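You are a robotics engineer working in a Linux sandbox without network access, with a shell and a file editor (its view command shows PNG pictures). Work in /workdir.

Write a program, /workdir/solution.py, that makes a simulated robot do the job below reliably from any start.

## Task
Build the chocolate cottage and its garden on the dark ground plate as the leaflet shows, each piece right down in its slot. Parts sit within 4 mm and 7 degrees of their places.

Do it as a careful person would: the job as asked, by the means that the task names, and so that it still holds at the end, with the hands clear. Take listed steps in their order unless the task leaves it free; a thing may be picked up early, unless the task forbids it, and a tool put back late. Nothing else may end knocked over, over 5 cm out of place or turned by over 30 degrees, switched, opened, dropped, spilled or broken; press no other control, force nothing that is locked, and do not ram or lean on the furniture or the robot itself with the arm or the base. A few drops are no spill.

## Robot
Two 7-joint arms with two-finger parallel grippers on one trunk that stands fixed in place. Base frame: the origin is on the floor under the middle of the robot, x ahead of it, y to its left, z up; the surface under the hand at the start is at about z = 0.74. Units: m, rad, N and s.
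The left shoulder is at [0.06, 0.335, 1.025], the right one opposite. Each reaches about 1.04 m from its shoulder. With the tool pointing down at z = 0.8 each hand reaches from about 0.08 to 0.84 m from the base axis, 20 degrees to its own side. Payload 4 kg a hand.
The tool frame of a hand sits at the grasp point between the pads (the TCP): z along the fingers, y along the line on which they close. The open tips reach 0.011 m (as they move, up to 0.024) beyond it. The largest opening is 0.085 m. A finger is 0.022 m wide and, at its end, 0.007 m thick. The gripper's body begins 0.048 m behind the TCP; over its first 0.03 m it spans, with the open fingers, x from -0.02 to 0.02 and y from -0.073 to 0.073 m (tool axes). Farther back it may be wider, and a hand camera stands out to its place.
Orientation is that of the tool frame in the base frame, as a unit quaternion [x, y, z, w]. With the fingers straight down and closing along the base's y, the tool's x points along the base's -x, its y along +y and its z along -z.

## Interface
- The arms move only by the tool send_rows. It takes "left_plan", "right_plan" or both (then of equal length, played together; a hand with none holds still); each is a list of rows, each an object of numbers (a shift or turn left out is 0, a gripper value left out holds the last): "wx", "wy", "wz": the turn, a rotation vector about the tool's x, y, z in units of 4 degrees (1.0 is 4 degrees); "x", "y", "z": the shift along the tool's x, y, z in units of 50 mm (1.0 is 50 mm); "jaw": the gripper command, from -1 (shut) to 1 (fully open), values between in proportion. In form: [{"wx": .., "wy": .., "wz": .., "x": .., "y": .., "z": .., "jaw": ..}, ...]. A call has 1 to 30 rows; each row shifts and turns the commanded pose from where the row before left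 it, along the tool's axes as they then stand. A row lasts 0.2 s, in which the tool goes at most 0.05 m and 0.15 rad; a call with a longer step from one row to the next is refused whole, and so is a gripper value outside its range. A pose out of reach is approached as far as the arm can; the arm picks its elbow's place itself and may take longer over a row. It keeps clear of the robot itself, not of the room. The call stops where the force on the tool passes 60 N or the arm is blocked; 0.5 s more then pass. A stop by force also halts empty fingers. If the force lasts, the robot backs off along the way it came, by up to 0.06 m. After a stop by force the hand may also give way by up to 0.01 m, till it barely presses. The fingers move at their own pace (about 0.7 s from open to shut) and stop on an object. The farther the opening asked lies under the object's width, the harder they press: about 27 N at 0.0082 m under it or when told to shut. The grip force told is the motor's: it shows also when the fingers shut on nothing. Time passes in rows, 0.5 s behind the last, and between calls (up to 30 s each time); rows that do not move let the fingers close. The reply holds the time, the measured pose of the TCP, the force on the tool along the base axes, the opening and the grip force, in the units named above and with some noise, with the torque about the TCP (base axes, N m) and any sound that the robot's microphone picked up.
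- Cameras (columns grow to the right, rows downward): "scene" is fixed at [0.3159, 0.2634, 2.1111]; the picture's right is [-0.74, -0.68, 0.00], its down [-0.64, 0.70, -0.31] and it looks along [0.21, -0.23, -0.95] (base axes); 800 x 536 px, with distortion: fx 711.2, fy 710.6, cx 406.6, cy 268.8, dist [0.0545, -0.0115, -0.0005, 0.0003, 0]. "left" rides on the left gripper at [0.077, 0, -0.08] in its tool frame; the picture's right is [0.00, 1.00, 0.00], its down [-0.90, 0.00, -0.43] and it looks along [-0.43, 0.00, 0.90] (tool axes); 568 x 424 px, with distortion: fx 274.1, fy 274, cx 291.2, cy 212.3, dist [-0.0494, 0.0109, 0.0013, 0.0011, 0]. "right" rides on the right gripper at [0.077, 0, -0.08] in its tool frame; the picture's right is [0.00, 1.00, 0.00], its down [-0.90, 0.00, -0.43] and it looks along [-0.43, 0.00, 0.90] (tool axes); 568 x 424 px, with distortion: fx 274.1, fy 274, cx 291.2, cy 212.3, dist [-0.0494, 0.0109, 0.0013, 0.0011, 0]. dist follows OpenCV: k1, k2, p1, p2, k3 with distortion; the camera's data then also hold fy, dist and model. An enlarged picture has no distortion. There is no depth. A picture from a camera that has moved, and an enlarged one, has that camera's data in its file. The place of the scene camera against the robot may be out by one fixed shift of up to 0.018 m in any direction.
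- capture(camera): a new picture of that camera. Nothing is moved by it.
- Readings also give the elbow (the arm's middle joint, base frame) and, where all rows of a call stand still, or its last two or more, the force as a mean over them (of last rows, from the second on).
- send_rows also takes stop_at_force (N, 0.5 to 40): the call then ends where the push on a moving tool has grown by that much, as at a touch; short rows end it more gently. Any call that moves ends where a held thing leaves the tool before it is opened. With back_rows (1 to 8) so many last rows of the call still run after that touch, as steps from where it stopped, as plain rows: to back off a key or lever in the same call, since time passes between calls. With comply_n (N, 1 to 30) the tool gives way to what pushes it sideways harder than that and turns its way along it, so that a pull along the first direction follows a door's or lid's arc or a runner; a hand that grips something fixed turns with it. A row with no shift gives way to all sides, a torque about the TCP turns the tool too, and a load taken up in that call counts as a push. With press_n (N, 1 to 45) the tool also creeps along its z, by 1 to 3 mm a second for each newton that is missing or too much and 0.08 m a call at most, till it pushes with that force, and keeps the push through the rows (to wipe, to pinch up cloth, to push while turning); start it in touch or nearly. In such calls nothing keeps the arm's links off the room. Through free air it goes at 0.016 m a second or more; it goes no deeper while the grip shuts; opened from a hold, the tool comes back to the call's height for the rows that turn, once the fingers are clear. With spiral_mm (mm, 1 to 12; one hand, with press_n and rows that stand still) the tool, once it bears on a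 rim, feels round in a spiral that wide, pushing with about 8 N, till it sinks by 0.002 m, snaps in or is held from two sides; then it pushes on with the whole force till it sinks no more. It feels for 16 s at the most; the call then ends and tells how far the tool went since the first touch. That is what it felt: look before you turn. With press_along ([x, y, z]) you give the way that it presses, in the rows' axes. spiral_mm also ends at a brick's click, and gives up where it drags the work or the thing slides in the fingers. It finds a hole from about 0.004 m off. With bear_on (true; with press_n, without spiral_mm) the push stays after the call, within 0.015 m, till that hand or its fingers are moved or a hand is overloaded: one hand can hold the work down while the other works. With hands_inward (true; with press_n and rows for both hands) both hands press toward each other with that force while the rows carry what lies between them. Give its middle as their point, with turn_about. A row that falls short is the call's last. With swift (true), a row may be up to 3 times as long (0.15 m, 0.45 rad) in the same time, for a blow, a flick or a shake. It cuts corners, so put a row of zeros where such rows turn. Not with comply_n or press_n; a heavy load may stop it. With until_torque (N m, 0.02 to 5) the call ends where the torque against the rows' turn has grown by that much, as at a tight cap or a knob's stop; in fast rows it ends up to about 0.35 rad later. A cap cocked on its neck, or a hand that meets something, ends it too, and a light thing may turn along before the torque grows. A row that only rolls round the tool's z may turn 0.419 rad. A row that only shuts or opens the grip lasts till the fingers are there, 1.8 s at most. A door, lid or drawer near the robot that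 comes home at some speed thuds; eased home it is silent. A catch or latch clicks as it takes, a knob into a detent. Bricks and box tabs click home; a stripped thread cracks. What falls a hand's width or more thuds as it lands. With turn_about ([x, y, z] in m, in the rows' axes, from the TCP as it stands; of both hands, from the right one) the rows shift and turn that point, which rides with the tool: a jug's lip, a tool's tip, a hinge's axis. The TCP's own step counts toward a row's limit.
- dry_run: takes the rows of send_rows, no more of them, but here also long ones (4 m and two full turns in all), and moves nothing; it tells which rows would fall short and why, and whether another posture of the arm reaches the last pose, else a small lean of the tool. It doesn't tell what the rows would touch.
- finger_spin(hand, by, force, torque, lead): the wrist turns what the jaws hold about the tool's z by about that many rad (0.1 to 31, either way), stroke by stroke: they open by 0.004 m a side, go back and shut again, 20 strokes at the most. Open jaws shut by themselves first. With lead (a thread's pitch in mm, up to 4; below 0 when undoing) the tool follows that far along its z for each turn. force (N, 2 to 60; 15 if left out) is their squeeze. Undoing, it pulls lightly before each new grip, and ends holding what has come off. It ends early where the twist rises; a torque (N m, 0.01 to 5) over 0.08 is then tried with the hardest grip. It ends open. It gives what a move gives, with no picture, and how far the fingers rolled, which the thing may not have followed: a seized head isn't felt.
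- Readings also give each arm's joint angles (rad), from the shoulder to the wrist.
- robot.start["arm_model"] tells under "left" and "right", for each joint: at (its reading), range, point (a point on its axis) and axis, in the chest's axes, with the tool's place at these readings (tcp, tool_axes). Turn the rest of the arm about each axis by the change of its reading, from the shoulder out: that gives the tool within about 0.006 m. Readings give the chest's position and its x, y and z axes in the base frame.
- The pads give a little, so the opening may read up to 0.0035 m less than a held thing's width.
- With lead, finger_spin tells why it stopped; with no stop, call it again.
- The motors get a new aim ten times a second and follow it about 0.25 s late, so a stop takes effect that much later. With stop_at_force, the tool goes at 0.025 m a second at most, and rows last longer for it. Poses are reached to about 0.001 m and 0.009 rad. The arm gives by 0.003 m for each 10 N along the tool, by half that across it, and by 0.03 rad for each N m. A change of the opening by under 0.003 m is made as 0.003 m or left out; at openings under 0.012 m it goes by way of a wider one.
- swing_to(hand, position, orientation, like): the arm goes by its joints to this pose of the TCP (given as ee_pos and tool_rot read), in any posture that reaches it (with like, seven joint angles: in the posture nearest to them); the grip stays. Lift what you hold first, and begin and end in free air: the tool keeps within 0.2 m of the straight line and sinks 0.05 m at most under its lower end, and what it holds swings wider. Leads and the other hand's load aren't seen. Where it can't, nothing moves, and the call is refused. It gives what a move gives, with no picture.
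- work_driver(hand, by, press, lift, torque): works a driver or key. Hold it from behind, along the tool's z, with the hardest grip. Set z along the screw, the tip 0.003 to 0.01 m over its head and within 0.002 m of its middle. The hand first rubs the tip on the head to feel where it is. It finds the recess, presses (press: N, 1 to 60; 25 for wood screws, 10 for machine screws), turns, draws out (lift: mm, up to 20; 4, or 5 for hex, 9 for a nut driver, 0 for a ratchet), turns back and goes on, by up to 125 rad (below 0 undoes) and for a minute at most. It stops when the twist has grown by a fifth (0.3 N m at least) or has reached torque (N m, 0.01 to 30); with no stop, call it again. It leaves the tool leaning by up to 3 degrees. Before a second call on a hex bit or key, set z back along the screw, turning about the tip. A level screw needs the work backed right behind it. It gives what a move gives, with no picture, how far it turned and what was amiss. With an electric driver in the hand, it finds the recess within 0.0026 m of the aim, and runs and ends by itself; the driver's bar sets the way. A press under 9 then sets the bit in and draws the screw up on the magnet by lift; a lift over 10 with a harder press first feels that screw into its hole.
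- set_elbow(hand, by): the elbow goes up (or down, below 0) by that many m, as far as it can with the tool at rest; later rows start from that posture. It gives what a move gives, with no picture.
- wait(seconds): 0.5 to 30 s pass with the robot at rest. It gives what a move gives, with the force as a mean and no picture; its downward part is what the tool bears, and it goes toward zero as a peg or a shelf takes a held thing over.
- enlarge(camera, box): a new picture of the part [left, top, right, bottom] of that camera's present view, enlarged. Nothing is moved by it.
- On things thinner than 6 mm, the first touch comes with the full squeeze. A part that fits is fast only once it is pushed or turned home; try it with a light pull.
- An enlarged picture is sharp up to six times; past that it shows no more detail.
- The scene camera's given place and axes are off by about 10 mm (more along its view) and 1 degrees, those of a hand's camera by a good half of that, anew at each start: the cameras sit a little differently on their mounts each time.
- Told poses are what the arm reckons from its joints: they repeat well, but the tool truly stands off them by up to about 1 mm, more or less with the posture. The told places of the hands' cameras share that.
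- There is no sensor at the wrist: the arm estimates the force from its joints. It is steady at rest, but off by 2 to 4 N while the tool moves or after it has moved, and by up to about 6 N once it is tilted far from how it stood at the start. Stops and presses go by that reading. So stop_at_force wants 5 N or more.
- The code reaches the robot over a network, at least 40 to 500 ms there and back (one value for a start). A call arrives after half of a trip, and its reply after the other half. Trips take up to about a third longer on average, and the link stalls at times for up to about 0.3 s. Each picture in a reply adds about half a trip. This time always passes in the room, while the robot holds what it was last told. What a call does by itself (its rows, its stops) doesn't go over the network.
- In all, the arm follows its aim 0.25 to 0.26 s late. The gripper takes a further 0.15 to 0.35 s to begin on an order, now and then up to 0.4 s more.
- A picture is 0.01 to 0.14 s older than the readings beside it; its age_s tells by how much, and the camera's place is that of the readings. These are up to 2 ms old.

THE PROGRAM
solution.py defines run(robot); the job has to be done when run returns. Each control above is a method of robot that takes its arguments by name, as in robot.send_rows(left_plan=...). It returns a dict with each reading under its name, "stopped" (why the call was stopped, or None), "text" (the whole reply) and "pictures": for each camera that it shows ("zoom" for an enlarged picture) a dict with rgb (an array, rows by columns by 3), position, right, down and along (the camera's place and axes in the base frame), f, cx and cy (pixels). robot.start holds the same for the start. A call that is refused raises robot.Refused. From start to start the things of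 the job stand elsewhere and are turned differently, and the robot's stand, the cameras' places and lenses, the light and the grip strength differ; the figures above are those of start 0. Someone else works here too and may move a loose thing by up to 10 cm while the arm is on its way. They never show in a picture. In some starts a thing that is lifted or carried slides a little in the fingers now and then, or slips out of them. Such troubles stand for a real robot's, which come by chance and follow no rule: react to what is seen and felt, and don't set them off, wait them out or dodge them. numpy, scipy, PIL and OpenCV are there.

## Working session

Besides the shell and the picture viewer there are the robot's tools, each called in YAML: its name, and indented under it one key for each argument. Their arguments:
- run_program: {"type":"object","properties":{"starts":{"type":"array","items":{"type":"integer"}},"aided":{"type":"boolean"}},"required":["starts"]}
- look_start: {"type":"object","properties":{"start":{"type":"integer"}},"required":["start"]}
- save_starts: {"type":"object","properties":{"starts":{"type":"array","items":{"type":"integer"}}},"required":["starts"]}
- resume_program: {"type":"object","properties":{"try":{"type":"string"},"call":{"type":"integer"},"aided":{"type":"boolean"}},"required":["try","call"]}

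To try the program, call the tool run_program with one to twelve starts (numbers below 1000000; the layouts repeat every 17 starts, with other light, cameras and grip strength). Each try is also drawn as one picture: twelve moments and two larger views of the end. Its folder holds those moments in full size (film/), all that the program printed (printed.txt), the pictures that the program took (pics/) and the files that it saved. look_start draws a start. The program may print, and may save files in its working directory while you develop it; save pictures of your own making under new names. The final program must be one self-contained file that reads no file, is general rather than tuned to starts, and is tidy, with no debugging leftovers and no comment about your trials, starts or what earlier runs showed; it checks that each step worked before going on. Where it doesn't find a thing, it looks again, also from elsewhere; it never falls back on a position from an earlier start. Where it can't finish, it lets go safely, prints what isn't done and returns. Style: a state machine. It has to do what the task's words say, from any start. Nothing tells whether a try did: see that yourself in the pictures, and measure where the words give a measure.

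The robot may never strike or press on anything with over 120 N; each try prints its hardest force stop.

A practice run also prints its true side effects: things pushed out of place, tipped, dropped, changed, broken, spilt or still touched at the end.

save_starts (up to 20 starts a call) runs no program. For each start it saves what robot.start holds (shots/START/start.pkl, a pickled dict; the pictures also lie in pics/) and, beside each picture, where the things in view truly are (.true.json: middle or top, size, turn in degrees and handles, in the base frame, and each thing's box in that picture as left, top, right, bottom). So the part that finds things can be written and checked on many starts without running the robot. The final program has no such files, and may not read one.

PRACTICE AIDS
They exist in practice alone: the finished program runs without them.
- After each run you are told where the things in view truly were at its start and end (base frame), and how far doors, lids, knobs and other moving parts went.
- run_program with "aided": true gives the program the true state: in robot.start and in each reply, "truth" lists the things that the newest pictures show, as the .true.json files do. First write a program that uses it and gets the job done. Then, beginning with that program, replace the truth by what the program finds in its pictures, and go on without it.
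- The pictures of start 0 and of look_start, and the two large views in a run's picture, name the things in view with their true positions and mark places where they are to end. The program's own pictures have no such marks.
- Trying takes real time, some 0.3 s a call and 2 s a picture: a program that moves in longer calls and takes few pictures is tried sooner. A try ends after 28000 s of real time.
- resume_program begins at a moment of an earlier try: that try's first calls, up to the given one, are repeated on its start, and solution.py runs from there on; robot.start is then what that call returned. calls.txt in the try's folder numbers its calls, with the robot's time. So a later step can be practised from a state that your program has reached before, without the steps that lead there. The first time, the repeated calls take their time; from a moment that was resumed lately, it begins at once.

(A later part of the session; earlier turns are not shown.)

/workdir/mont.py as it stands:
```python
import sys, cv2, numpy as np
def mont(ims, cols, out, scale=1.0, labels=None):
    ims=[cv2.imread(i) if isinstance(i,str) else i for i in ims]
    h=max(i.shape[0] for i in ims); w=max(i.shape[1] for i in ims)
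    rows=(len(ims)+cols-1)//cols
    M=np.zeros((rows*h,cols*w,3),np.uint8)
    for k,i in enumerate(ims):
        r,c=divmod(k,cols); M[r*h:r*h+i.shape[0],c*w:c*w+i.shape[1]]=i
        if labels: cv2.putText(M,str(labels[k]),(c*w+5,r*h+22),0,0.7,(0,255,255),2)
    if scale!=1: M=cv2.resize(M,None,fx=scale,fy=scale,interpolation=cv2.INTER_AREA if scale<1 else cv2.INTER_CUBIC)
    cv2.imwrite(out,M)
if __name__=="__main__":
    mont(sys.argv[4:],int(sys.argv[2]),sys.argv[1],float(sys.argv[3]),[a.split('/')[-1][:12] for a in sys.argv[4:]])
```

```bash
cd /workdir; head -32 runs/004_start0/printed.txt | cut -c1-900
```

```text
left move [0.55 0.2  1.  ] err [0.3 0.4 0.1] [ 0.11  0.04 -0.13] None []
zero 2.7 [0.5502, 0.2001, 0.9999] [-0.341, 0.94, 0.0, -0.001] [-0.6, -0.8, -0.1] 0.0853 None
zero 3.6 [0.5502, 0.2001, 0.9999] [-0.341, 0.94, 0.0, -0.001] [-0.8, -0.8, -0.1] 0.0853 None
zero 4.5 [0.5502, 0.2001, 0.9999] [-0.341, 0.94, 0.0, -0.001] [-0.7, -0.8, -0.2] 0.0853 None
zero 5.3 [0.5502, 0.2001, 0.9999] [-0.341, 0.94, 0.0, -0.001] [-0.8, -0.8, -0.2] 0.0853 None
wait 7.0 [0.5502, 0.2001, 0.9999] [-0.341, 0.94, 0.0, -0.001] [-0.8, -0.7, -0.2] 0.0853 None
x.3 7.8 [0.5502, 0.2001, 0.9999] [-0.341, 0.94, 0.0, -0.001] [-0.8, -0.8, -0.2] 0.0853 None
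x.3 8.7 [0.5494, 0.1992, 1.0002] [-0.341, 0.94, 0.0, -0.001] [-0.7, -0.6, -0.8] 0.0853 None
x.3 9.5 [0.5494, 0.1993, 1.0002] [-0.341, 0.94, 0.0, -0.001] [-0.8, -0.6, -0.7] 0.0853 None
x.3 10.4 [0.5494, 0.1993, 1.0002] [-0.341, 0.94, 0.0, -0.001] [-0.7, -0.6, -0.8] 0.0853 None
x.3 11.2 [0.5488, 0.1987, 0.9998] [-0.341, 0.94, 0.0, -0.001] [-1.0, -0.4, -0.5] 0.0853 None
x.3 12.1 [0.5488, 0.1988, 0.9998] [-0.341, 0.94, 0.0, -0.001] [-0.9, -0.4, -0.5] 0.0853 None
z.3 13.0 [0.5488, 0.1988, 0.9998] [-0.341, 0.94, 0.0, -0.001] [-0.9, -0.4, -0.5] 0.0853 None
z.3 13.9 [0.5488, 0.1987, 0.999] [-0.341, 0.94, 0.0, -0.001] [-0.7, -0.2, -0.5] 0.0853 None
z.3 14.7 [0.5488, 0.1987, 0.999] [-0.341, 0.94, 0.0, -0.001] [-0.7, -0.2, -0.5] 0.0853 None
z.3 15.6 [0.5488, 0.1987, 0.999] [-0.341, 0.94, 0.0, -0.001] [-0.6, -0.2, -0.4] 0.0853 None
z.3 16.5 [0.5488, 0.1987, 0.999] [-0.341, 0.94, 0.0, -0.001] [-0.6, -0.1, -0.5] 0.0853 None
z.3 17.3 [0.5486, 0.1989, 0.9978] [-0.341, 0.94, 0.0, -0.001] [-0.8, 0.2, -1.0] 0.0853 None
wx.2 18.2 [0.5486, 0.1989, 0.9979] [-0.341, 0.94, 0.0, -0.001] [-0.8, 0.2, -0.9] 0.0853 None
wx.2 19.1 [0.5485, 0.1989, 0.9978] [-0.341, 0.94, -0.005, 0.001] [-0.9, -0.2, -0.4] 0.0853 None
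wx.2 19.9 [0.5485, 0.199, 0.998] [-0.341, 0.94, -0.004, 0.001] [-0.8, -0.3, -0.5] 0.0853 None
wx.2 20.8 [0.5485, 0.199, 0.9979] [-0.341, 0.94, -0.004, 0.001] [-0.7, -0.3, -0.5] 0.0853 None
big 21.9 [0.5481, 0.1996, 1.088] [-0.341, 0.94, -0.009, 0.002] [-0.8, 0.4, -1.6] 0.0853 None
zero 22.8 [0.548, 0.1997, 1.0877] [-0.341, 0.94, -0.009, 0.002] [-1.2, 0.2, -1.2] 0.0853 None
zero 23.6 [0.548, 0.1997, 1.0877] [-0.341, 0.94, -0.009, 0.002] [-1.1, 0.3, -1.1] 0.0853 None
zero 24.5 [0.548, 0.1997, 1.0877] [-0.341, 0.94, -0.009, 0.002] [-1.2, 0.2, -1.1] 0.0853 None
big 25.5 [0.5481, 0.1984, 0.9981] [-0.341, 0.94, -0.008, 0.002] [-1.5, 0.1, 0.9] 0.0853 None
zero 26.4 [0.5483, 0.1984, 0.9982] [-0.341, 0.94, -0.009, 0.002] [-1.2, 0.2, 0.2] 0.0853 None
zero 27.2 [0.5483, 0.1984, 0.9982] [-0.341, 0.94, -0.009, 0.002] [-1.3, 0.3, 0.2] 0.0853 None
zero 28.3 [0.5483, 0.1984, 0.9981] [-0.341, 0.94, -0.009, 0.002] [-1.3, 0.2, 0.1] 0.0853 None
{'stopped': None, 'text': 'left hand would fall short: row 2, 3 (row 2: joint 4 at its end (1 is at the shoulder); short by 0.147 m and 0.0 rad; no clear posture reaches the last pose from here)', 'left hand would fall short': 'row 2, 3 (row 2: joint 4 at its end (1 is at the shoulder); short by 0.147 m and 0.0 rad; no clear posture reaches the last pose from here)', 'pictures': {}}
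{'stopped': None, 'text': 'every row is in reach', 'every row is in reach': '', 'pictures': {}}
```

```bash
cd /workdir
cat > lib0.py <<'E'
import numpy as np, cv2, pickle
from scipy.spatial.transform import Rotation as Rot
DOWN=np.array([[-1.,0,0],[0,1,0],[0,0,-1]])
def rz(a): return Rot.from_euler('z',a,degrees=True).as_matrix()
def ry(a): return Rot.from_euler('y',a,degrees=True).as_matrix()
def rx(a): return Rot.from_euler('x',a,degrees=True).as_matrix()
class Bot:
    def __init__(s,robot):
        s.r=robot; s.last=robot.start; s.n=0
    def pose(s,h):
        return np.array(s.last[h+'_ee_pos']), Rot.from_quat(s.last[h+'_tool_rot']).as_matrix()
    def swing(s,h,p,R):
        try:
            s.last=s.r.swing_to(hand=h,position=[float(v) for v in p],orientation=[float(v) for v in Rot.from_matrix(R).as_quat()])
        except s.r.Refused as e:
            print('refused',h,p,e); return False
        s.last=s.r.wait(seconds=0.5)
        q,Q=s.pose(h)
        print(h,'swing',np.round(p,4),'err',np.round((q-p)*1000,1),np.round(np.degrees(Rot.from_matrix(R.T@Q).as_rotvec()),2),s.last['stopped'],s.last[h+'_joint angles'])
        return True
    def keep(s,name,pic,h):
        pic=dict(pic); pic['hand']=h; pic['read']={k:v for k,v in s.last.items() if k.startswith(('left_','right_'))}
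        pickle.dump(pic,open(name+'.pkl','wb')); cv2.imwrite(name+'.png',pic['rgb'][...,::-1])
    def cap(s,cam,name):
        r=s.r.capture(camera=cam); s.keep(name,r['pictures'][cam],cam); s.pic=r['pictures'][cam]; return r
    def zoom(s,cam,box,name):
        r=s.r.enlarge(camera=cam,box=box); s.keep(name,r['pictures']['zoom'],cam); return r
    def zoomat(s,cam,P,k,name):
        pic=s.pic
        d=np.array(P)-pic['position']; z=d@pic['along']
        u=pic['cx']+pic['f']*(d@pic['right'])/z; v=pic['cy']+pic['f']*(d@pic['down'])/z
        hw=284/k; hh=212/k
        u=np.clip(u,hw,568-hw); v=np.clip(v,hh,424-hh)
        return s.zoom(cam,[float(u-hw),float(v-hh),float(u+hw),float(v+hh)],name)
    def look(s,h,target,dist,R):
        cam=np.array([0.077,0,-0.08]); al=np.array([-0.43,0,0.903])
        p=np.array(target)-R@al*dist-R@cam
        return s.swing(h,p,R)
E
cat lib0.py > solution.py; cat >> solution.py <<'E'
def run(robot):
    b=Bot(robot)
    P=[0.722,-0.071,0.757]
    b.swing('left',[0.35,0.45,1.05],DOWN)
    def tiles(h,nm,C,offs,k):
        b.cap(h,nm)
        for i,o in enumerate(offs): b.zoomat(h,np.array(C)+o,k,nm+'_%d'%i)
    Q=[(-0.045,0.06,0),(-0.045,-0.06,0),(0.045,0.06,0),(0.045,-0.06,0)]
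    for i,R in enumerate([ry(-5)@DOWN, rz(30)@ry(-25)@DOWN, rz(70)@ry(-10)@DOWN, rz(20)@rx(-25)@ry(5)@DOWN]):
        if b.look('right',P,0.32,R): tiles('right','rp%d'%i,P,Q,3.2)
    parts={'lt':[0.662,-0.295,0.793],'ut':[0.65,-0.384,0.80],'fe':[0.563,-0.281,0.768]}
    for n,c in parts.items():
        if b.look('right',c,0.24,rz(-8)@ry(-35)@DOWN): tiles('right',n,c,[(0,0,0)],2.9 if n!='fe' else 5)
    if b.look('right',[0.62,-0.33,0.757],0.3,ry(10)@DOWN): tiles('right','rrack',[0.61,-0.33,0.77],[(0,0,0)],2.2)
    if b.look('right',[0.789,-0.274,0.75],0.24,DOWN): tiles('right','roof',[0.789,-0.274,0.75],[(0,0,0)],3)
    if b.look('right',[0.832,-0.379,0.75],0.26,rz(-25)@ry(-50)@DOWN): tiles('right','roofe',[0.78,-0.358,0.75],[(0,0,0)],4)
    if b.look('right',[0.726,-0.507,0.745],0.22,DOWN): tiles('right','wafer',[0.726,-0.507,0.745],[(0,0,0)],3)
    b.swing('right',[0.35,-0.45,1.05],DOWN)
    for i,R in enumerate([rz(-20)@ry(-25)@DOWN, rz(-45)@ry(-15)@DOWN, rx(25)@ry(-20)@DOWN]):
        if b.look('left',P,0.32,R): tiles('left','lp%d'%i,P,Q,3.2)
    parts={'gab':[0.66,0.334,0.80],'wall':[0.561,0.32,0.78],'door':[0.578,0.201,0.775],'chim':[0.711,0.22,0.805],'stalk':[0.642,0.21,0.768]}
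    for n,c in parts.items():
        if b.look('left',c,0.25,rz(8)@ry(-30)@DOWN): tiles('left',n,c,[(0,0,0)],{'door':6,'stalk':6,'wall':4}.get(n,3))
    if b.look('left',[0.64,0.27,0.757],0.32,ry(10)@DOWN): tiles('left','lrack',[0.635,0.275,0.77],[(0,0,0)],1.9)
    if b.look('left',[0.80,0.23,0.75],0.27,ry(-5)@DOWN):
        tiles('left','hat',[0.802,0.167,0.749],[(0,0,0),(-0.012,0.127,0)],6)
    if b.look('left',[0.80,0.23,0.75],0.27,rz(-70)@ry(-40)@DOWN):
        tiles('left','hats',[0.802,0.167,0.749],[(0,0,0),(-0.012,0.127,0),(-0.09,0.11,0.05)],6)
    b.swing('left',[0.45,0.12,1.0],DOWN)
    if b.look('right',[0.45,0.12,1.07],0.33,rz(90)@ry(-64.5)@DOWN): b.cap('right','g0'); b.zoomat('right',[0.43,0.12,1.08],1.7,'g0z')
    if b.swing('left',[0.45,0.12,1.0],rz(90)@DOWN):
        b.zoomat('right',[0.45,0.12,1.08],1.7,'g1z')
    if b.swing('left',[0.45,0.12,1.0],rz(270)@DOWN):
        for j in (1,-0.3,-0.85):
            b.last=robot.send_rows(left_plan=[{'jaw':j}]); b.zoomat('right',[0.45,0.12,1.04],2.8,'g2z%d'%(j*100))
E
```

```text
(no output)
```

run_program:
  starts: [0]

```text
start 0: the program ran to its end; ended at 184 s after 121 calls; force stops 0; side effects: none; picture: runs/005_start0/film.png
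truly, at the start (base frame, m): chocolate ground plate middle [0.722, -0.071, 0.748], turned -95.0 degrees; chocolate gable middle [0.709, 0.341, 0.792], turned -82.0 degrees; chocolate gable middle [0.66, 0.334, 0.792], turned -82.0 degrees; chocolate side wall middle [0.61, 0.327, 0.775], turned -82.0 degrees; chocolate side wall middle [0.561, 0.32, 0.775], turned -82.0 degrees; pink chocolate door middle [0.578, 0.201, 0.77], turned -82.0 degrees; chocolate chimney middle [0.711, 0.22, 0.799], turned -82.0 degrees; toadstool stalk middle [0.642, 0.21, 0.76], turned -82.0 degrees; lower tree half middle [0.662, -0.295, 0.787], turned -98.0 degrees; upper tree half middle [0.65, -0.384, 0.794], turned -98.0 degrees; chocolate fence middle [0.613, -0.288, 0.762], turned -98.0 degrees; chocolate fence middle [0.6, -0.377, 0.762], turned -98.0 degrees; chocolate fence middle [0.563, -0.281, 0.762], turned -98.0 degrees; chocolate roof middle [0.789, -0.274, 0.749], turned -93.0 degrees; chocolate roof middle [0.832, -0.379, 0.749], turned -111.0 degrees; wafer roll middle [0.726, -0.507, 0.745], turned -119.0 degrees
truly, at the end (base frame, m): chocolate ground plate middle [0.722, -0.071, 0.748], turned -95.0 degrees; chocolate gable middle [0.696, 0.339, 0.792], turned -82.0 degrees; chocolate gable middle [0.66, 0.334, 0.792], turned -82.0 degrees; chocolate side wall middle [0.61, 0.327, 0.775], turned -82.0 degrees; chocolate side wall middle [0.561, 0.32, 0.775], turned -82.0 degrees; pink chocolate door middle [0.578, 0.201, 0.77], turned -82.0 degrees; chocolate chimney middle [0.711, 0.22, 0.799], turned -82.0 degrees; toadstool stalk middle [0.642, 0.21, 0.76], turned -82.0 degrees; lower tree half middle [0.653, -0.312, 0.788], turned -93.0 degrees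; upper tree half middle [0.65, -0.384, 0.794], turned -98.0 degrees; chocolate fence middle [0.613, -0.288, 0.762], turned -98.0 degrees; chocolate fence middle [0.6, -0.377, 0.762], turned -98.0 degrees; chocolate fence middle [0.563, -0.281, 0.762], turned -98.0 degrees; chocolate roof middle [0.789, -0.274, 0.749], turned -93.0 degrees; chocolate roof middle [0.832, -0.379, 0.749], turned -111.0 degrees; wafer roll middle [0.726, -0.507, 0.745], turned -119.0 degrees
22 0.1  0.13] None [-0.346, 0.911, -0.887, 1.016, -2.541, -1.634, -0.379]
right swing [ 0.7628 -0.274   0.8867] err [-0.1  0.  -0.4] [ 0.    0.   -0.34] None [-0.012, 1.251, -0.796, 0.309, -2.391, -1.669, -0.202]
right swing [ 0.7043 -0.3194  0.8228] err [-0.2  0.2  0.1] [ 0.09 -0.04  0.33] None [0.794, 1.009, 0.855, 1.895, 0.201, -0.201, 2.011]
right swing [ 0.7084 -0.507   0.8637] err [0.4 0.4 0.2] [-0.11  0.23 -0.23] None [-0.077, 1.087, 0.639, 0.73, 2.58, -1.447, 0.494]
right swing [ 0.35 -0.45  1.05] err [-0.2 -0.4 -0.2] [ 0.23 -0.11  0.  ] None [1.058, 0.248, 1.761, 1.852, 2.894, -1.34, 0.766]
left swing [ 0.5874 -0.022   0.9208] err [-0.4 -0.1  0.4] [-0.03  0.15  0.05] None [0.775, 0.614, 0.204, 1.524, 0.003, 0.595, 2.859]
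left swing [0.6424 0.0086 0.9432] err [ 0.1 -0.2 -0.5] [-0.02 -0.05 -0.04] None [0.024, 1.025, -1.19, 1.086, 0.974, 1.276, 2.925]
refused left [ 0.5935861  -0.14522518  0.91617642] it found no way there; nothing moved
left swing [0.5617 0.3202 0.911 ] err [ 0.  -0.1 -0.1] [ 0.08 -0.21 -0.22] None [-0.119, 0.374, -0.264, 2.079, 0.88, 0.279, 2.094]
left swing [0.4627 0.3062 0.891 ] err [0.4 0.3 0.3] [-0.16  0.14 -0.15] None [-0.538, 0.38, -0.894, 2.363, 1.553, 0.483, 1.332]
left swing [0.4797 0.1872 0.886 ] err [ 0.5  0.1 -0.2] [ 0.04 -0.09 -0.33] None [-0.119, 0.524, -0.897, 2.204, 1.447, 0.759, 1.154]
left swing [0.6127 0.2062 0.916 ] err [ 0.2 -0.2 -0.2] [0.26 0.16 0.1 ] None [-0.115, 0.586, -0.677, 1.817, 1.129, 0.677, 1.747]
left swing [0.5437 0.1962 0.879 ] err [0.  0.3 0.1] [-0.06 -0.12  0.17] None [0.155, 0.487, -0.379, 2.063, 1.269, 0.482, 1.428]
left swing [0.6166 0.27   0.9733] err [0.1 0.  0.3] [ 0.01  0.1  -0.11] None [-0.229, 0.967, -0.988, 0.873, 0.677, 1.745, 2.665]
left swing [0.7468 0.23   0.9098] err [-0.1 -0.3  0.3] [-0.   -0.04 -0.11] None [-0.068, 1.121, -0.895, 0.651, 0.815, 1.496, 2.714]
left swing [0.7537 0.3571 0.8504] err [ 0.1  0.1 -0.2] [-0.17 -0.17 -0.06] None [-0.288, 1.094, 0.12, 0.906, -0.857, 1.274, -1.257]
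left swing [0.45 0.12 1.  ] err [ 0.   0.1 -0.1] [ 0.23 -0.11 -0.11] None [-0.171, 0.581, -1.086, 1.545, 0.522, 1.332, 2.169]
right swing [ 0.45   -0.1047  1.1053] err [0.4 0.1 0.1] [0.15 0.2  0.09] None [0.096, 0.337, 0.307, 1.866, 1.96, -1.513, 2.231]
left swing [0.45 0.12 1.  ] err [ 0.3  0.2 -0.2] [ 0.    0.16 -0.  ] None [0.494, 0.36, 0.009, 1.567, -0.007, 1.215, 1.087]
left swing [0.45 0.12 1.  ] err [0.2 0.1 0.2] [ 0.08 -0.08 -0.  ] None [1.072, 0.443, 0.867, 1.587, -0.351, 1.278, -1.719]
```

```bash
cd /workdir; grep -v '^right swing\|^left swing' runs/005_start0/printed.txt; cat > vw.py <<'E'
import sys,cv2
from mont import mont
D=sys.argv[1]; cols=int(sys.argv[2]); N=sys.argv[3:]
def g(n):
    i=cv2.imread(f'{D}/{n}.png'); return cv2.convertScaleAbs(i,alpha=1.4)[::-1,::-1].copy()
mont([g(n) for n in N],cols,'v/a.png',1,N)
E
python3 vw.py runs/005_start0 3 lt_0 ut_0 fe_0 gab_0 wall_0 door_0 chim_0 stalk_0 roof_0 roofe roofe_0 wafer_0; cp v/a.png v/b.png;  python3 vw.py runs/005_start0 3 hat_0 hat_1 hats hats_0 hats_1 hats_2 g0z g1z g2z100 g2z-30 g2z-85 lrack_0
```

```text
refused right [ 6.51532664e-01 -6.52386848e-04  9.50448209e-01] it found no way there; nothing moved
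refused left [ 0.5935861  -0.14522518  0.91617642] it found no way there; nothing moved
```

View /workdir/v/b.png

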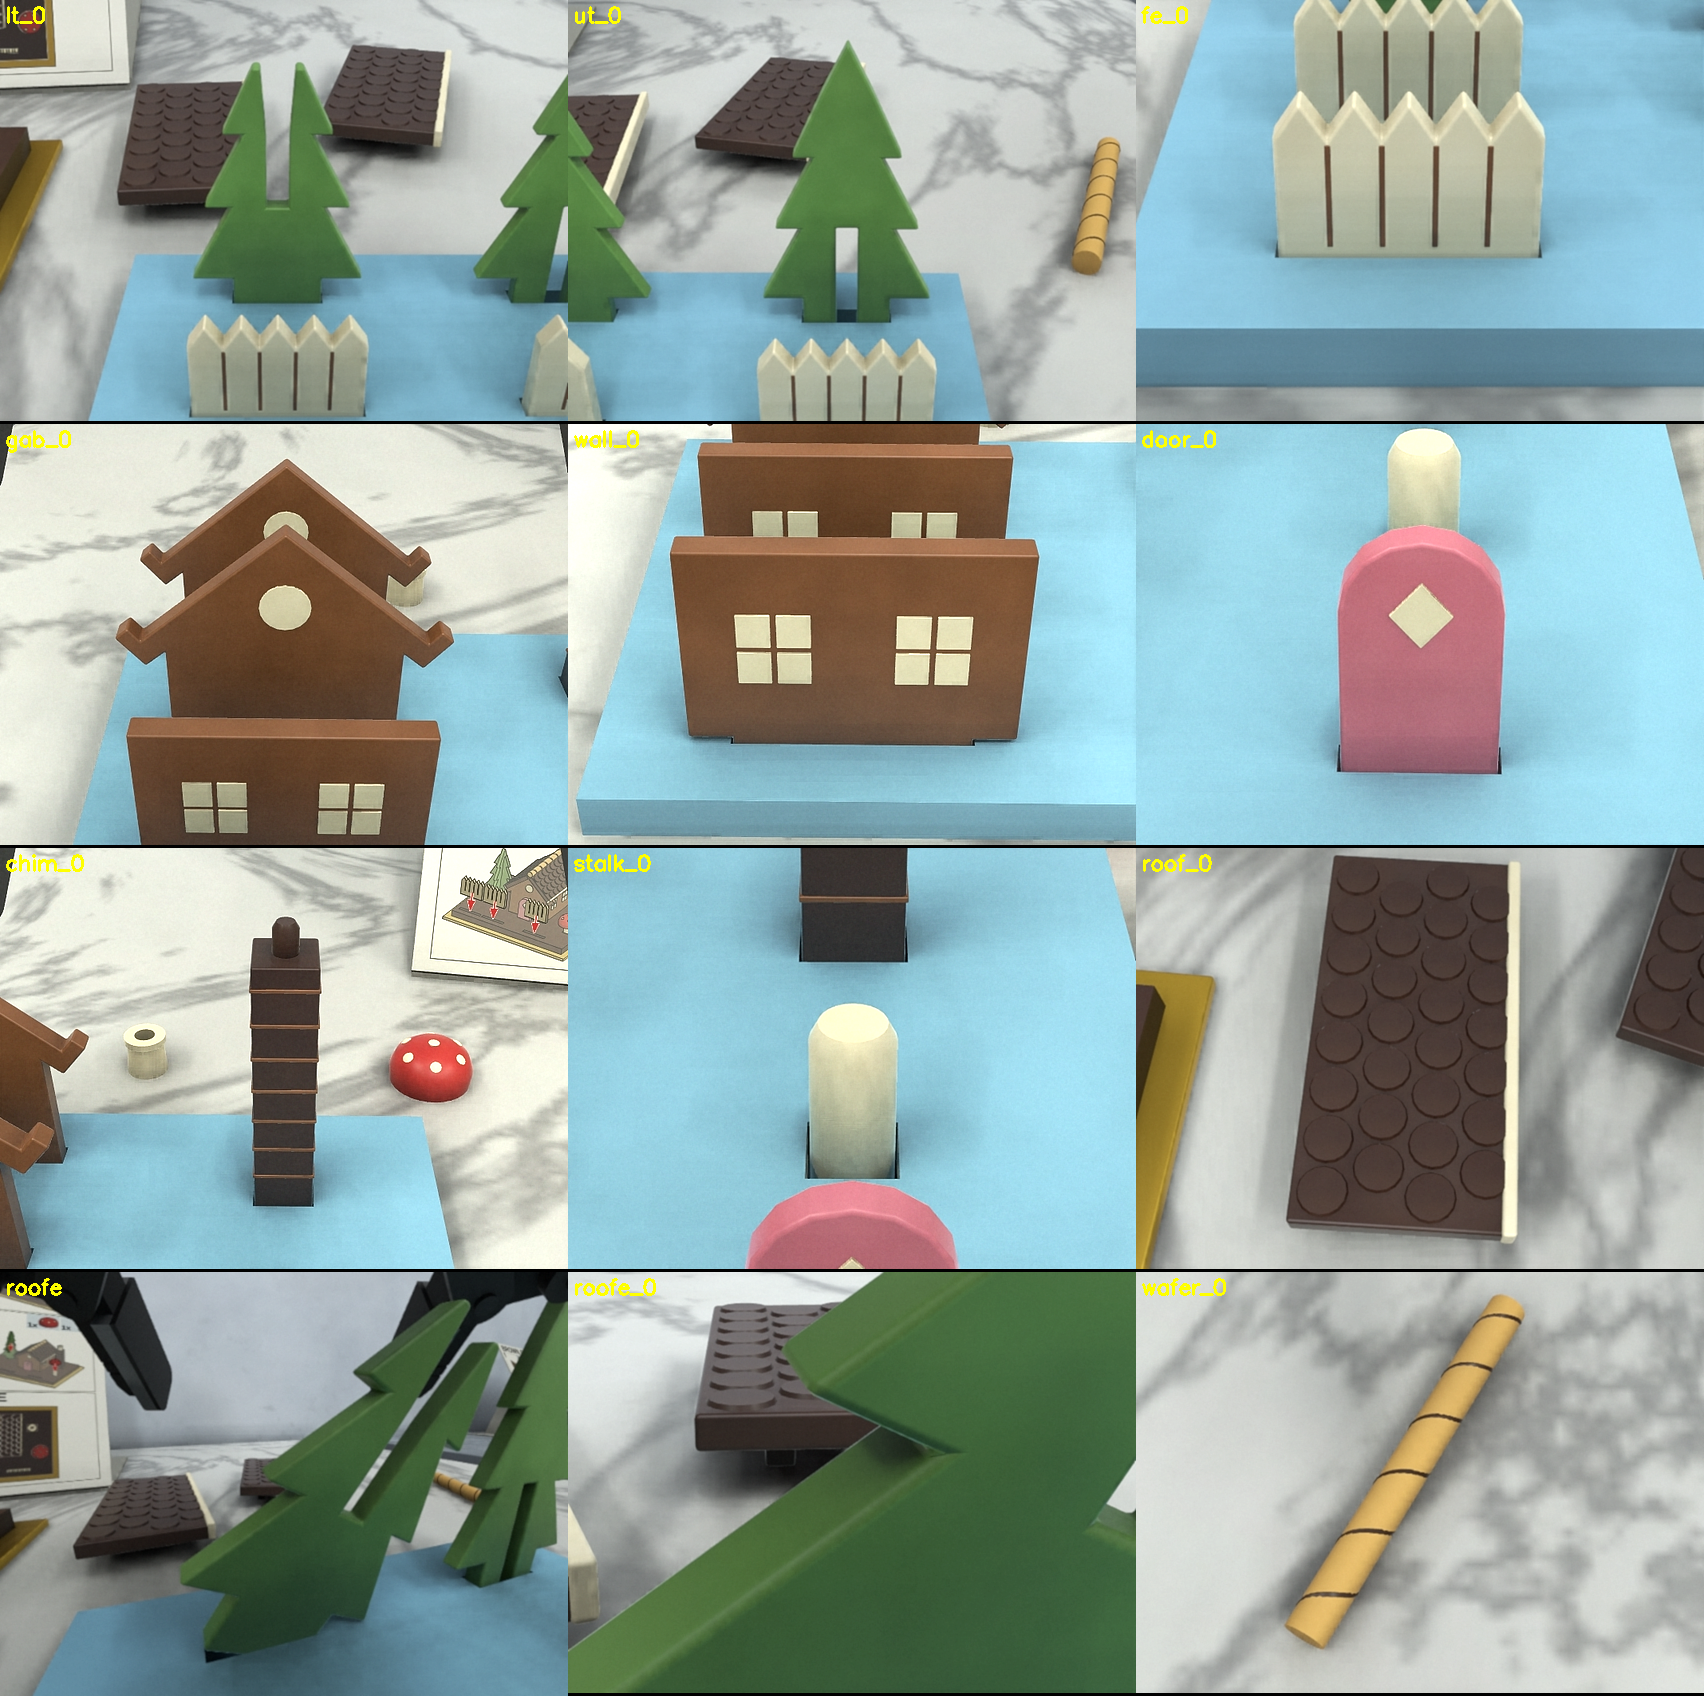

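View /workdir/v/a.png

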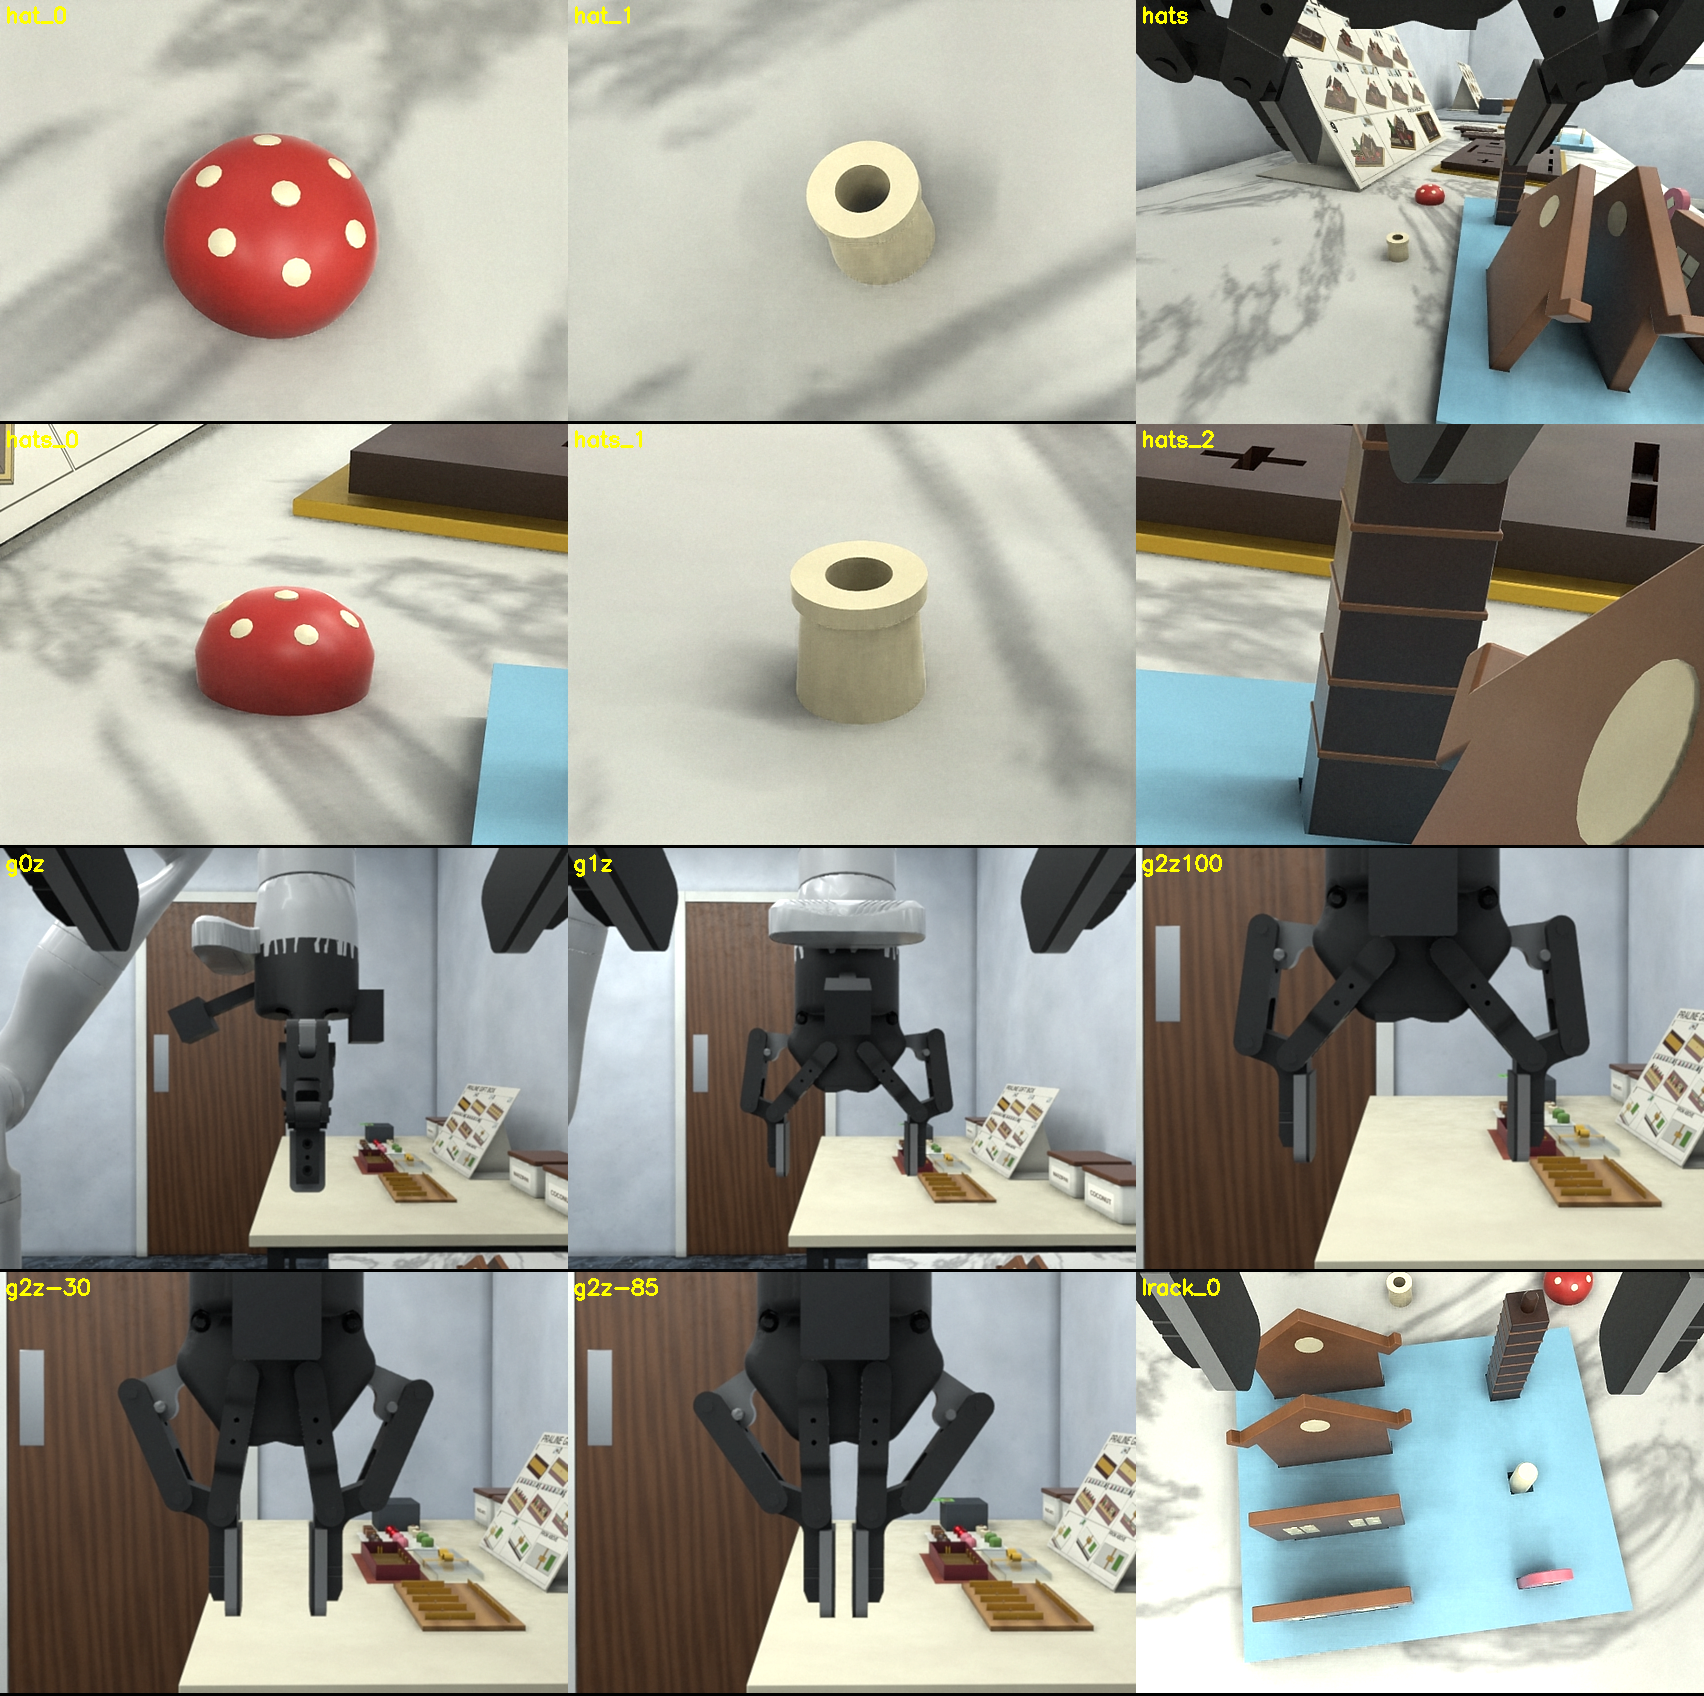

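```bash
cd /workdir
mkdir -p src; cat > src/a_geometry.py <<'E'
from dataclasses import dataclass
from itertools import product

import cv2
import numpy as np
from scipy.ndimage import gaussian_filter1d
from scipy.spatial import ConvexHull
from scipy.spatial.transform import Rotation

MM = 0.001
DEG = np.pi / 180
X, Y, Z = np.eye(3)
HANDS = ("left", "right")
OTHER = {"left": "right", "right": "left"}
SIDE = {"left": 1.0, "right": -1.0}


# ---------------------------------------------------------------- poses

def pose(rot=np.eye(3), at=(0, 0, 0)):
    T = np.eye(4)
    T[:3, :3], T[:3, 3] = rot, at
    return T


def spin(vector):
    return cv2.Rodrigues(np.asarray(vector, float))[0]


def turn(axis, degrees):
    return pose(spin(axis * degrees * DEG))


def shift(at):
    return pose(at=at)


def twist(v):
    """The pose of a shift v[:3] and a rotation vector v[3:]."""
    return pose(spin(v[3:]), v[:3])


def untwist(T):
    return np.r_[T[:3, 3], Rotation.from_matrix(T[:3, :3]).as_rotvec()]


def inv(T):
    return pose(T[:3, :3].T, -T[:3, :3].T @ T[:3, 3])


def apply(T, points):
    return points @ T[:3, :3].T + T[:3, 3]


def unit(v):
    return v / np.maximum(np.linalg.norm(v, axis=-1, keepdims=True), 1e-12)


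def gap(A, B):
    """Distance and angle between two poses."""
    v = untwist(inv(A) @ B)
    return np.linalg.norm(v[:3]), np.linalg.norm(v[3:])


def blend(A, B, share):
    v = untwist(inv(A) @ B)
    return A @ twist(v * share)


# ---------------------------------------------------------------- solids

COLOURS = {
    "table": (175, 175, 172), "milk": (112, 66, 42), "dark": (62, 45, 44), "slot": (22, 14, 13),
    "gold": (150, 120, 38), "blue": (112, 165, 192), "cream": (185, 180, 152), "pink": (175, 85, 108),
    "green": (58, 98, 46), "red": (165, 40, 36), "wafer": (180, 135, 72), "black": (22, 23, 23),
    "pad": (58, 60, 60), "robot": (170, 172, 175)}
COLOUR_ID = {name: i for i, name in enumerate(COLOURS)}
PALETTE = np.array(list(COLOURS.values()), float)


class Solid:
    """A convex solid of one colour. Only an exact one lends its edges to fits; paint takes no room."""

    def __init__(self, points_mm, colour, exact=True, paint=False):
        self.points = np.array(points_mm, float) * MM
        self.colour, self.exact, self.paint = COLOUR_ID[colour], exact, paint
        hull = ConvexHull(self.points)
        same = np.abs(hull.equations[:, None] - hull.equations[None]).max(2) < 1e-6
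        first, face = np.unique(same.argmax(1), return_inverse=True)
        self.planes = hull.equations[first]
        self.triangles = self.points[hull.simplices]
        edges = []
        for i, (corners, beside) in enumerate(zip(hull.simplices, hull.neighbors)):
            for k, j in enumerate(beside):
                if j > i and face[i] != face[j]:
                    a, b = self.points[np.delete(corners, k)]
                    edges.append([a, b, self.planes[face[i], :3], self.planes[face[j], :3]])
        self.edges = np.array(edges)

    def skin(self, step):
        """Points spread over the surface."""
        out = []
        for a, b, c in self.triangles:
            n = int(np.ceil(max(np.linalg.norm([b - a, c - a, c - b], axis=1)) / step))
            i, j = np.nonzero(np.add.outer(np.arange(n + 1), np.arange(n + 1)) <= n)
            out.append(a + np.outer(i / n, b - a) + np.outer(j / n, c - a))
        out = np.vstack(out)
        keep = np.unique(np.round(out / (0.8 * step)), axis=0, return_index=True)[1]
        return np.vstack([self.points, out[keep]])


def box(x, y, z, colour, **kind):
    return Solid(list(product(x, y, z)), colour, **kind)


def plank(outline, half, colour, **kind):
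    """An outline in x and z, reaching from -half to half in y."""
    return Solid([(x, y, z) for x, z in outline for y in (-half, half)], colour, **kind)


def lathe(profile, colour, sides=24, **kind):
    """A profile of (radius, z), turned about z."""
    angles = np.arange(sides) * 2 * np.pi / sides
    return Solid([(r * np.cos(a), r * np.sin(a), z) for r, z in profile for a in angles], colour, **kind)


def both(outline):
    return [outline, [(-x, z) for x, z in outline]]


def whole(half_outline):
    return half_outline + [(-x, z) for x, z in half_outline]


class Shape:
    """A union of convex solids."""

    def __init__(self, solids):
        self.solids = solids
        self.bulk = [s for s in solids if not s.paint]
        self.corners = np.vstack([s.points for s in solids])
        self.low, self.high = self.corners.min(0), self.corners.max(0)
        self.middle = (self.low + self.high) / 2
        self.radius = np.linalg.norm(self.corners - self.middle, axis=1).max()
        self.edges = np.vstack([s.edges for s in solids if s.exact] or [np.zeros((0, 4, 3))])
        self._skin = None

    @property
    def skin(self):
        if self._skin is None:
            self._skin = np.vstack([s.skin(4 * MM) for s in self.bulk])
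        return self._skin

    def distance(self, points):
        """For each point, a lower bound of its distance from the shape; below 0 inside."""
        return np.min([(points @ s.planes[:, :3].T + s.planes[:, 3]).max(1) for s in self.bulk], axis=0)

    def cast(self, origin, rays):
        """Depth, colour and normal at which each ray first meets the shape."""
        depth = np.full(len(rays), np.inf)
        colour, normal = np.zeros(len(rays), int), np.zeros((len(rays), 3))
        to_middle = self.middle - origin
        near = np.nonzero(to_middle @ to_middle - (rays @ to_middle) ** 2 < self.radius ** 2)[0]
        for s in self.solids if len(near) else ():
            rate = rays[near] @ s.planes[:, :3].T
            rate[np.abs(rate) < 1e-12] = 1e-12
            t = -(s.planes[:, :3] @ origin + s.planes[:, 3]) / rate
            entries = np.where(rate < 0, t, -np.inf)
            enter, leave = entries.max(1), np.where(rate > 0, t, np.inf).min(1)
            hit = (enter < leave) & (enter > 0) & (enter < depth[near])
            depth[near[hit]], colour[near[hit]] = enter[hit], s.colour
            normal[near[hit]] = s.planes[entries[hit].argmax(1), :3]
        return depth, colour, normal


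@dataclass(eq=False)
class Thing:
    kind: str
    shape: Shape
    pose: np.ndarray

    @property
    def middle(self):
        return apply(self.pose, self.shape.middle)


def cast(things, origin, rays):
    """Depth, colour, normal and index of the thing that each ray meets first (-1 for none)."""
    depth, owner = np.full(len(rays), np.inf), np.full(len(rays), -1)
    colour, normal = np.zeros(len(rays), int), np.zeros((len(rays), 3))
    for i, thing in enumerate(things):
        rot = thing.pose[:3, :3]
        d, c, n = thing.shape.cast((origin - thing.pose[:3, 3]) @ rot, rays @ rot)
        nearer = d < depth
        depth[nearer], colour[nearer], owner[nearer] = d[nearer], c[nearer], i
        normal[nearer] = n[nearer] @ rot.T
    return depth, colour, normal, owner


def clearance(points, things, limit=0.02):
    """The least distance of the points from the things, up to the limit."""
    least = limit
    for thing in things:
        local = apply(inv(thing.pose), points)
        near = local[((local > thing.shape.low - least) & (local < thing.shape.high + least)).all(1)]
        if len(near):
            least = min(least, thing.shape.distance(near).min())
    return least
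E
cat > dev_rect.py <<'E'
import pickle,cv2,numpy as np
def camT(p):
    from scipy.spatial.transform import Rotation as R
    T=np.eye(4); T[:3,:3]=R.from_matrix(np.c_[p['right'],p['down'],p['along']]).as_matrix(); T[:3,3]=p['position']; return T
def rect(p,T,O,U,V,xr,yr,s,gain=1.5,grid=10):
    xs=np.arange(xr[0],xr[1],1/s); ys=np.arange(yr[1],yr[0],-1/s)
    P=np.array(O)+(xs[None,:,None]*np.array(U)+ys[:,None,None]*np.array(V))*0.001
    q=(P-T[:3,3])@T[:3,:3]
    u=p['cx']+p['f']*q[...,0]/q[...,2]; v=p['cy']+p.get('fy',p['f'])*q[...,1]/q[...,2]
    im=cv2.remap(np.ascontiguousarray(p['rgb'][...,::-1]),u.astype('f4'),v.astype('f4'),cv2.INTER_CUBIC)
    im=cv2.convertScaleAbs(im,alpha=gain)
    if grid: im=drawgrid(im,xr,yr,s,grid)
    return im
def drawgrid(im,xr,yr,s,grid):
    ov=im.copy()
    for x in range(int(np.ceil(xr[0]/grid))*grid,int(xr[1]),grid):
        c=int(round((x-xr[0])*s)); cv2.line(ov,(c,0),(c,9999),(255,255,0),1); cv2.putText(im,str(x),(c+1,12),0,0.35,(0,0,255),1)
    for y in range(int(np.ceil(yr[0]/grid))*grid,int(yr[1]),grid):
        c=int(round((yr[1]-y)*s)); cv2.line(ov,(0,c),(9999,c),(255,255,0),1); cv2.putText(im,str(y),(1,c-1),0,0.35,(0,0,255),1)
    return cv2.addWeighted(im,0.75,ov,0.25,0)
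def load(n,D='runs/005_start0/'): return pickle.load(open(D+n+'.pkl','rb'))
E
python3 - <<'E'
from dev_rect import *
a=np.radians(-95); U=[np.cos(a),np.sin(a),0]; V=[-np.sin(a),np.cos(a),0]
M=None
for i in range(4):
    p=load('lp0_%d'%i); im=rect(p,camT(p),[0.722,-0.071,0.757],U,V,(-145,145),(-115,115),5,2,0)
    M=im if M is None else np.where(M.sum(2,keepdims=True)>0,M,im)
cv2.imwrite('v/a.png',drawgrid(M,(-145,145),(-115,115),5,10))
print({k:v for k,v in p.items() if k not in('rgb','read')})
print({k:v for k,v in load('lp0').items() if k not in('rgb','read')})
E
```

```text
{'position': array([0.489 , 0.0129, 0.9608]), 'right': array([0.3418, 0.9397, 0.0016]), 'down': array([ 0.5982, -0.2189,  0.7709]), 'along': array([ 0.7247, -0.2626, -0.6371]), 'f': 859.0, 'cx': 380.4, 'cy': 114.9, 'age_s': 0.033, 'hand': 'left'}
{'position': array([0.489 , 0.0129, 0.9609]), 'right': array([0.3418, 0.9398, 0.0015]), 'down': array([ 0.5981, -0.2187,  0.771 ]), 'along': array([ 0.7248, -0.2626, -0.6369]), 'f': 274.1, 'cx': 291.2, 'cy': 212.3, 'fy': 274.0, 'dist': array([-0.0494,  0.0109,  0.0013,  0.0011,  0.    ]), 'model': 'radial', 'age_s': 0.048, 'hand': 'left'}
```

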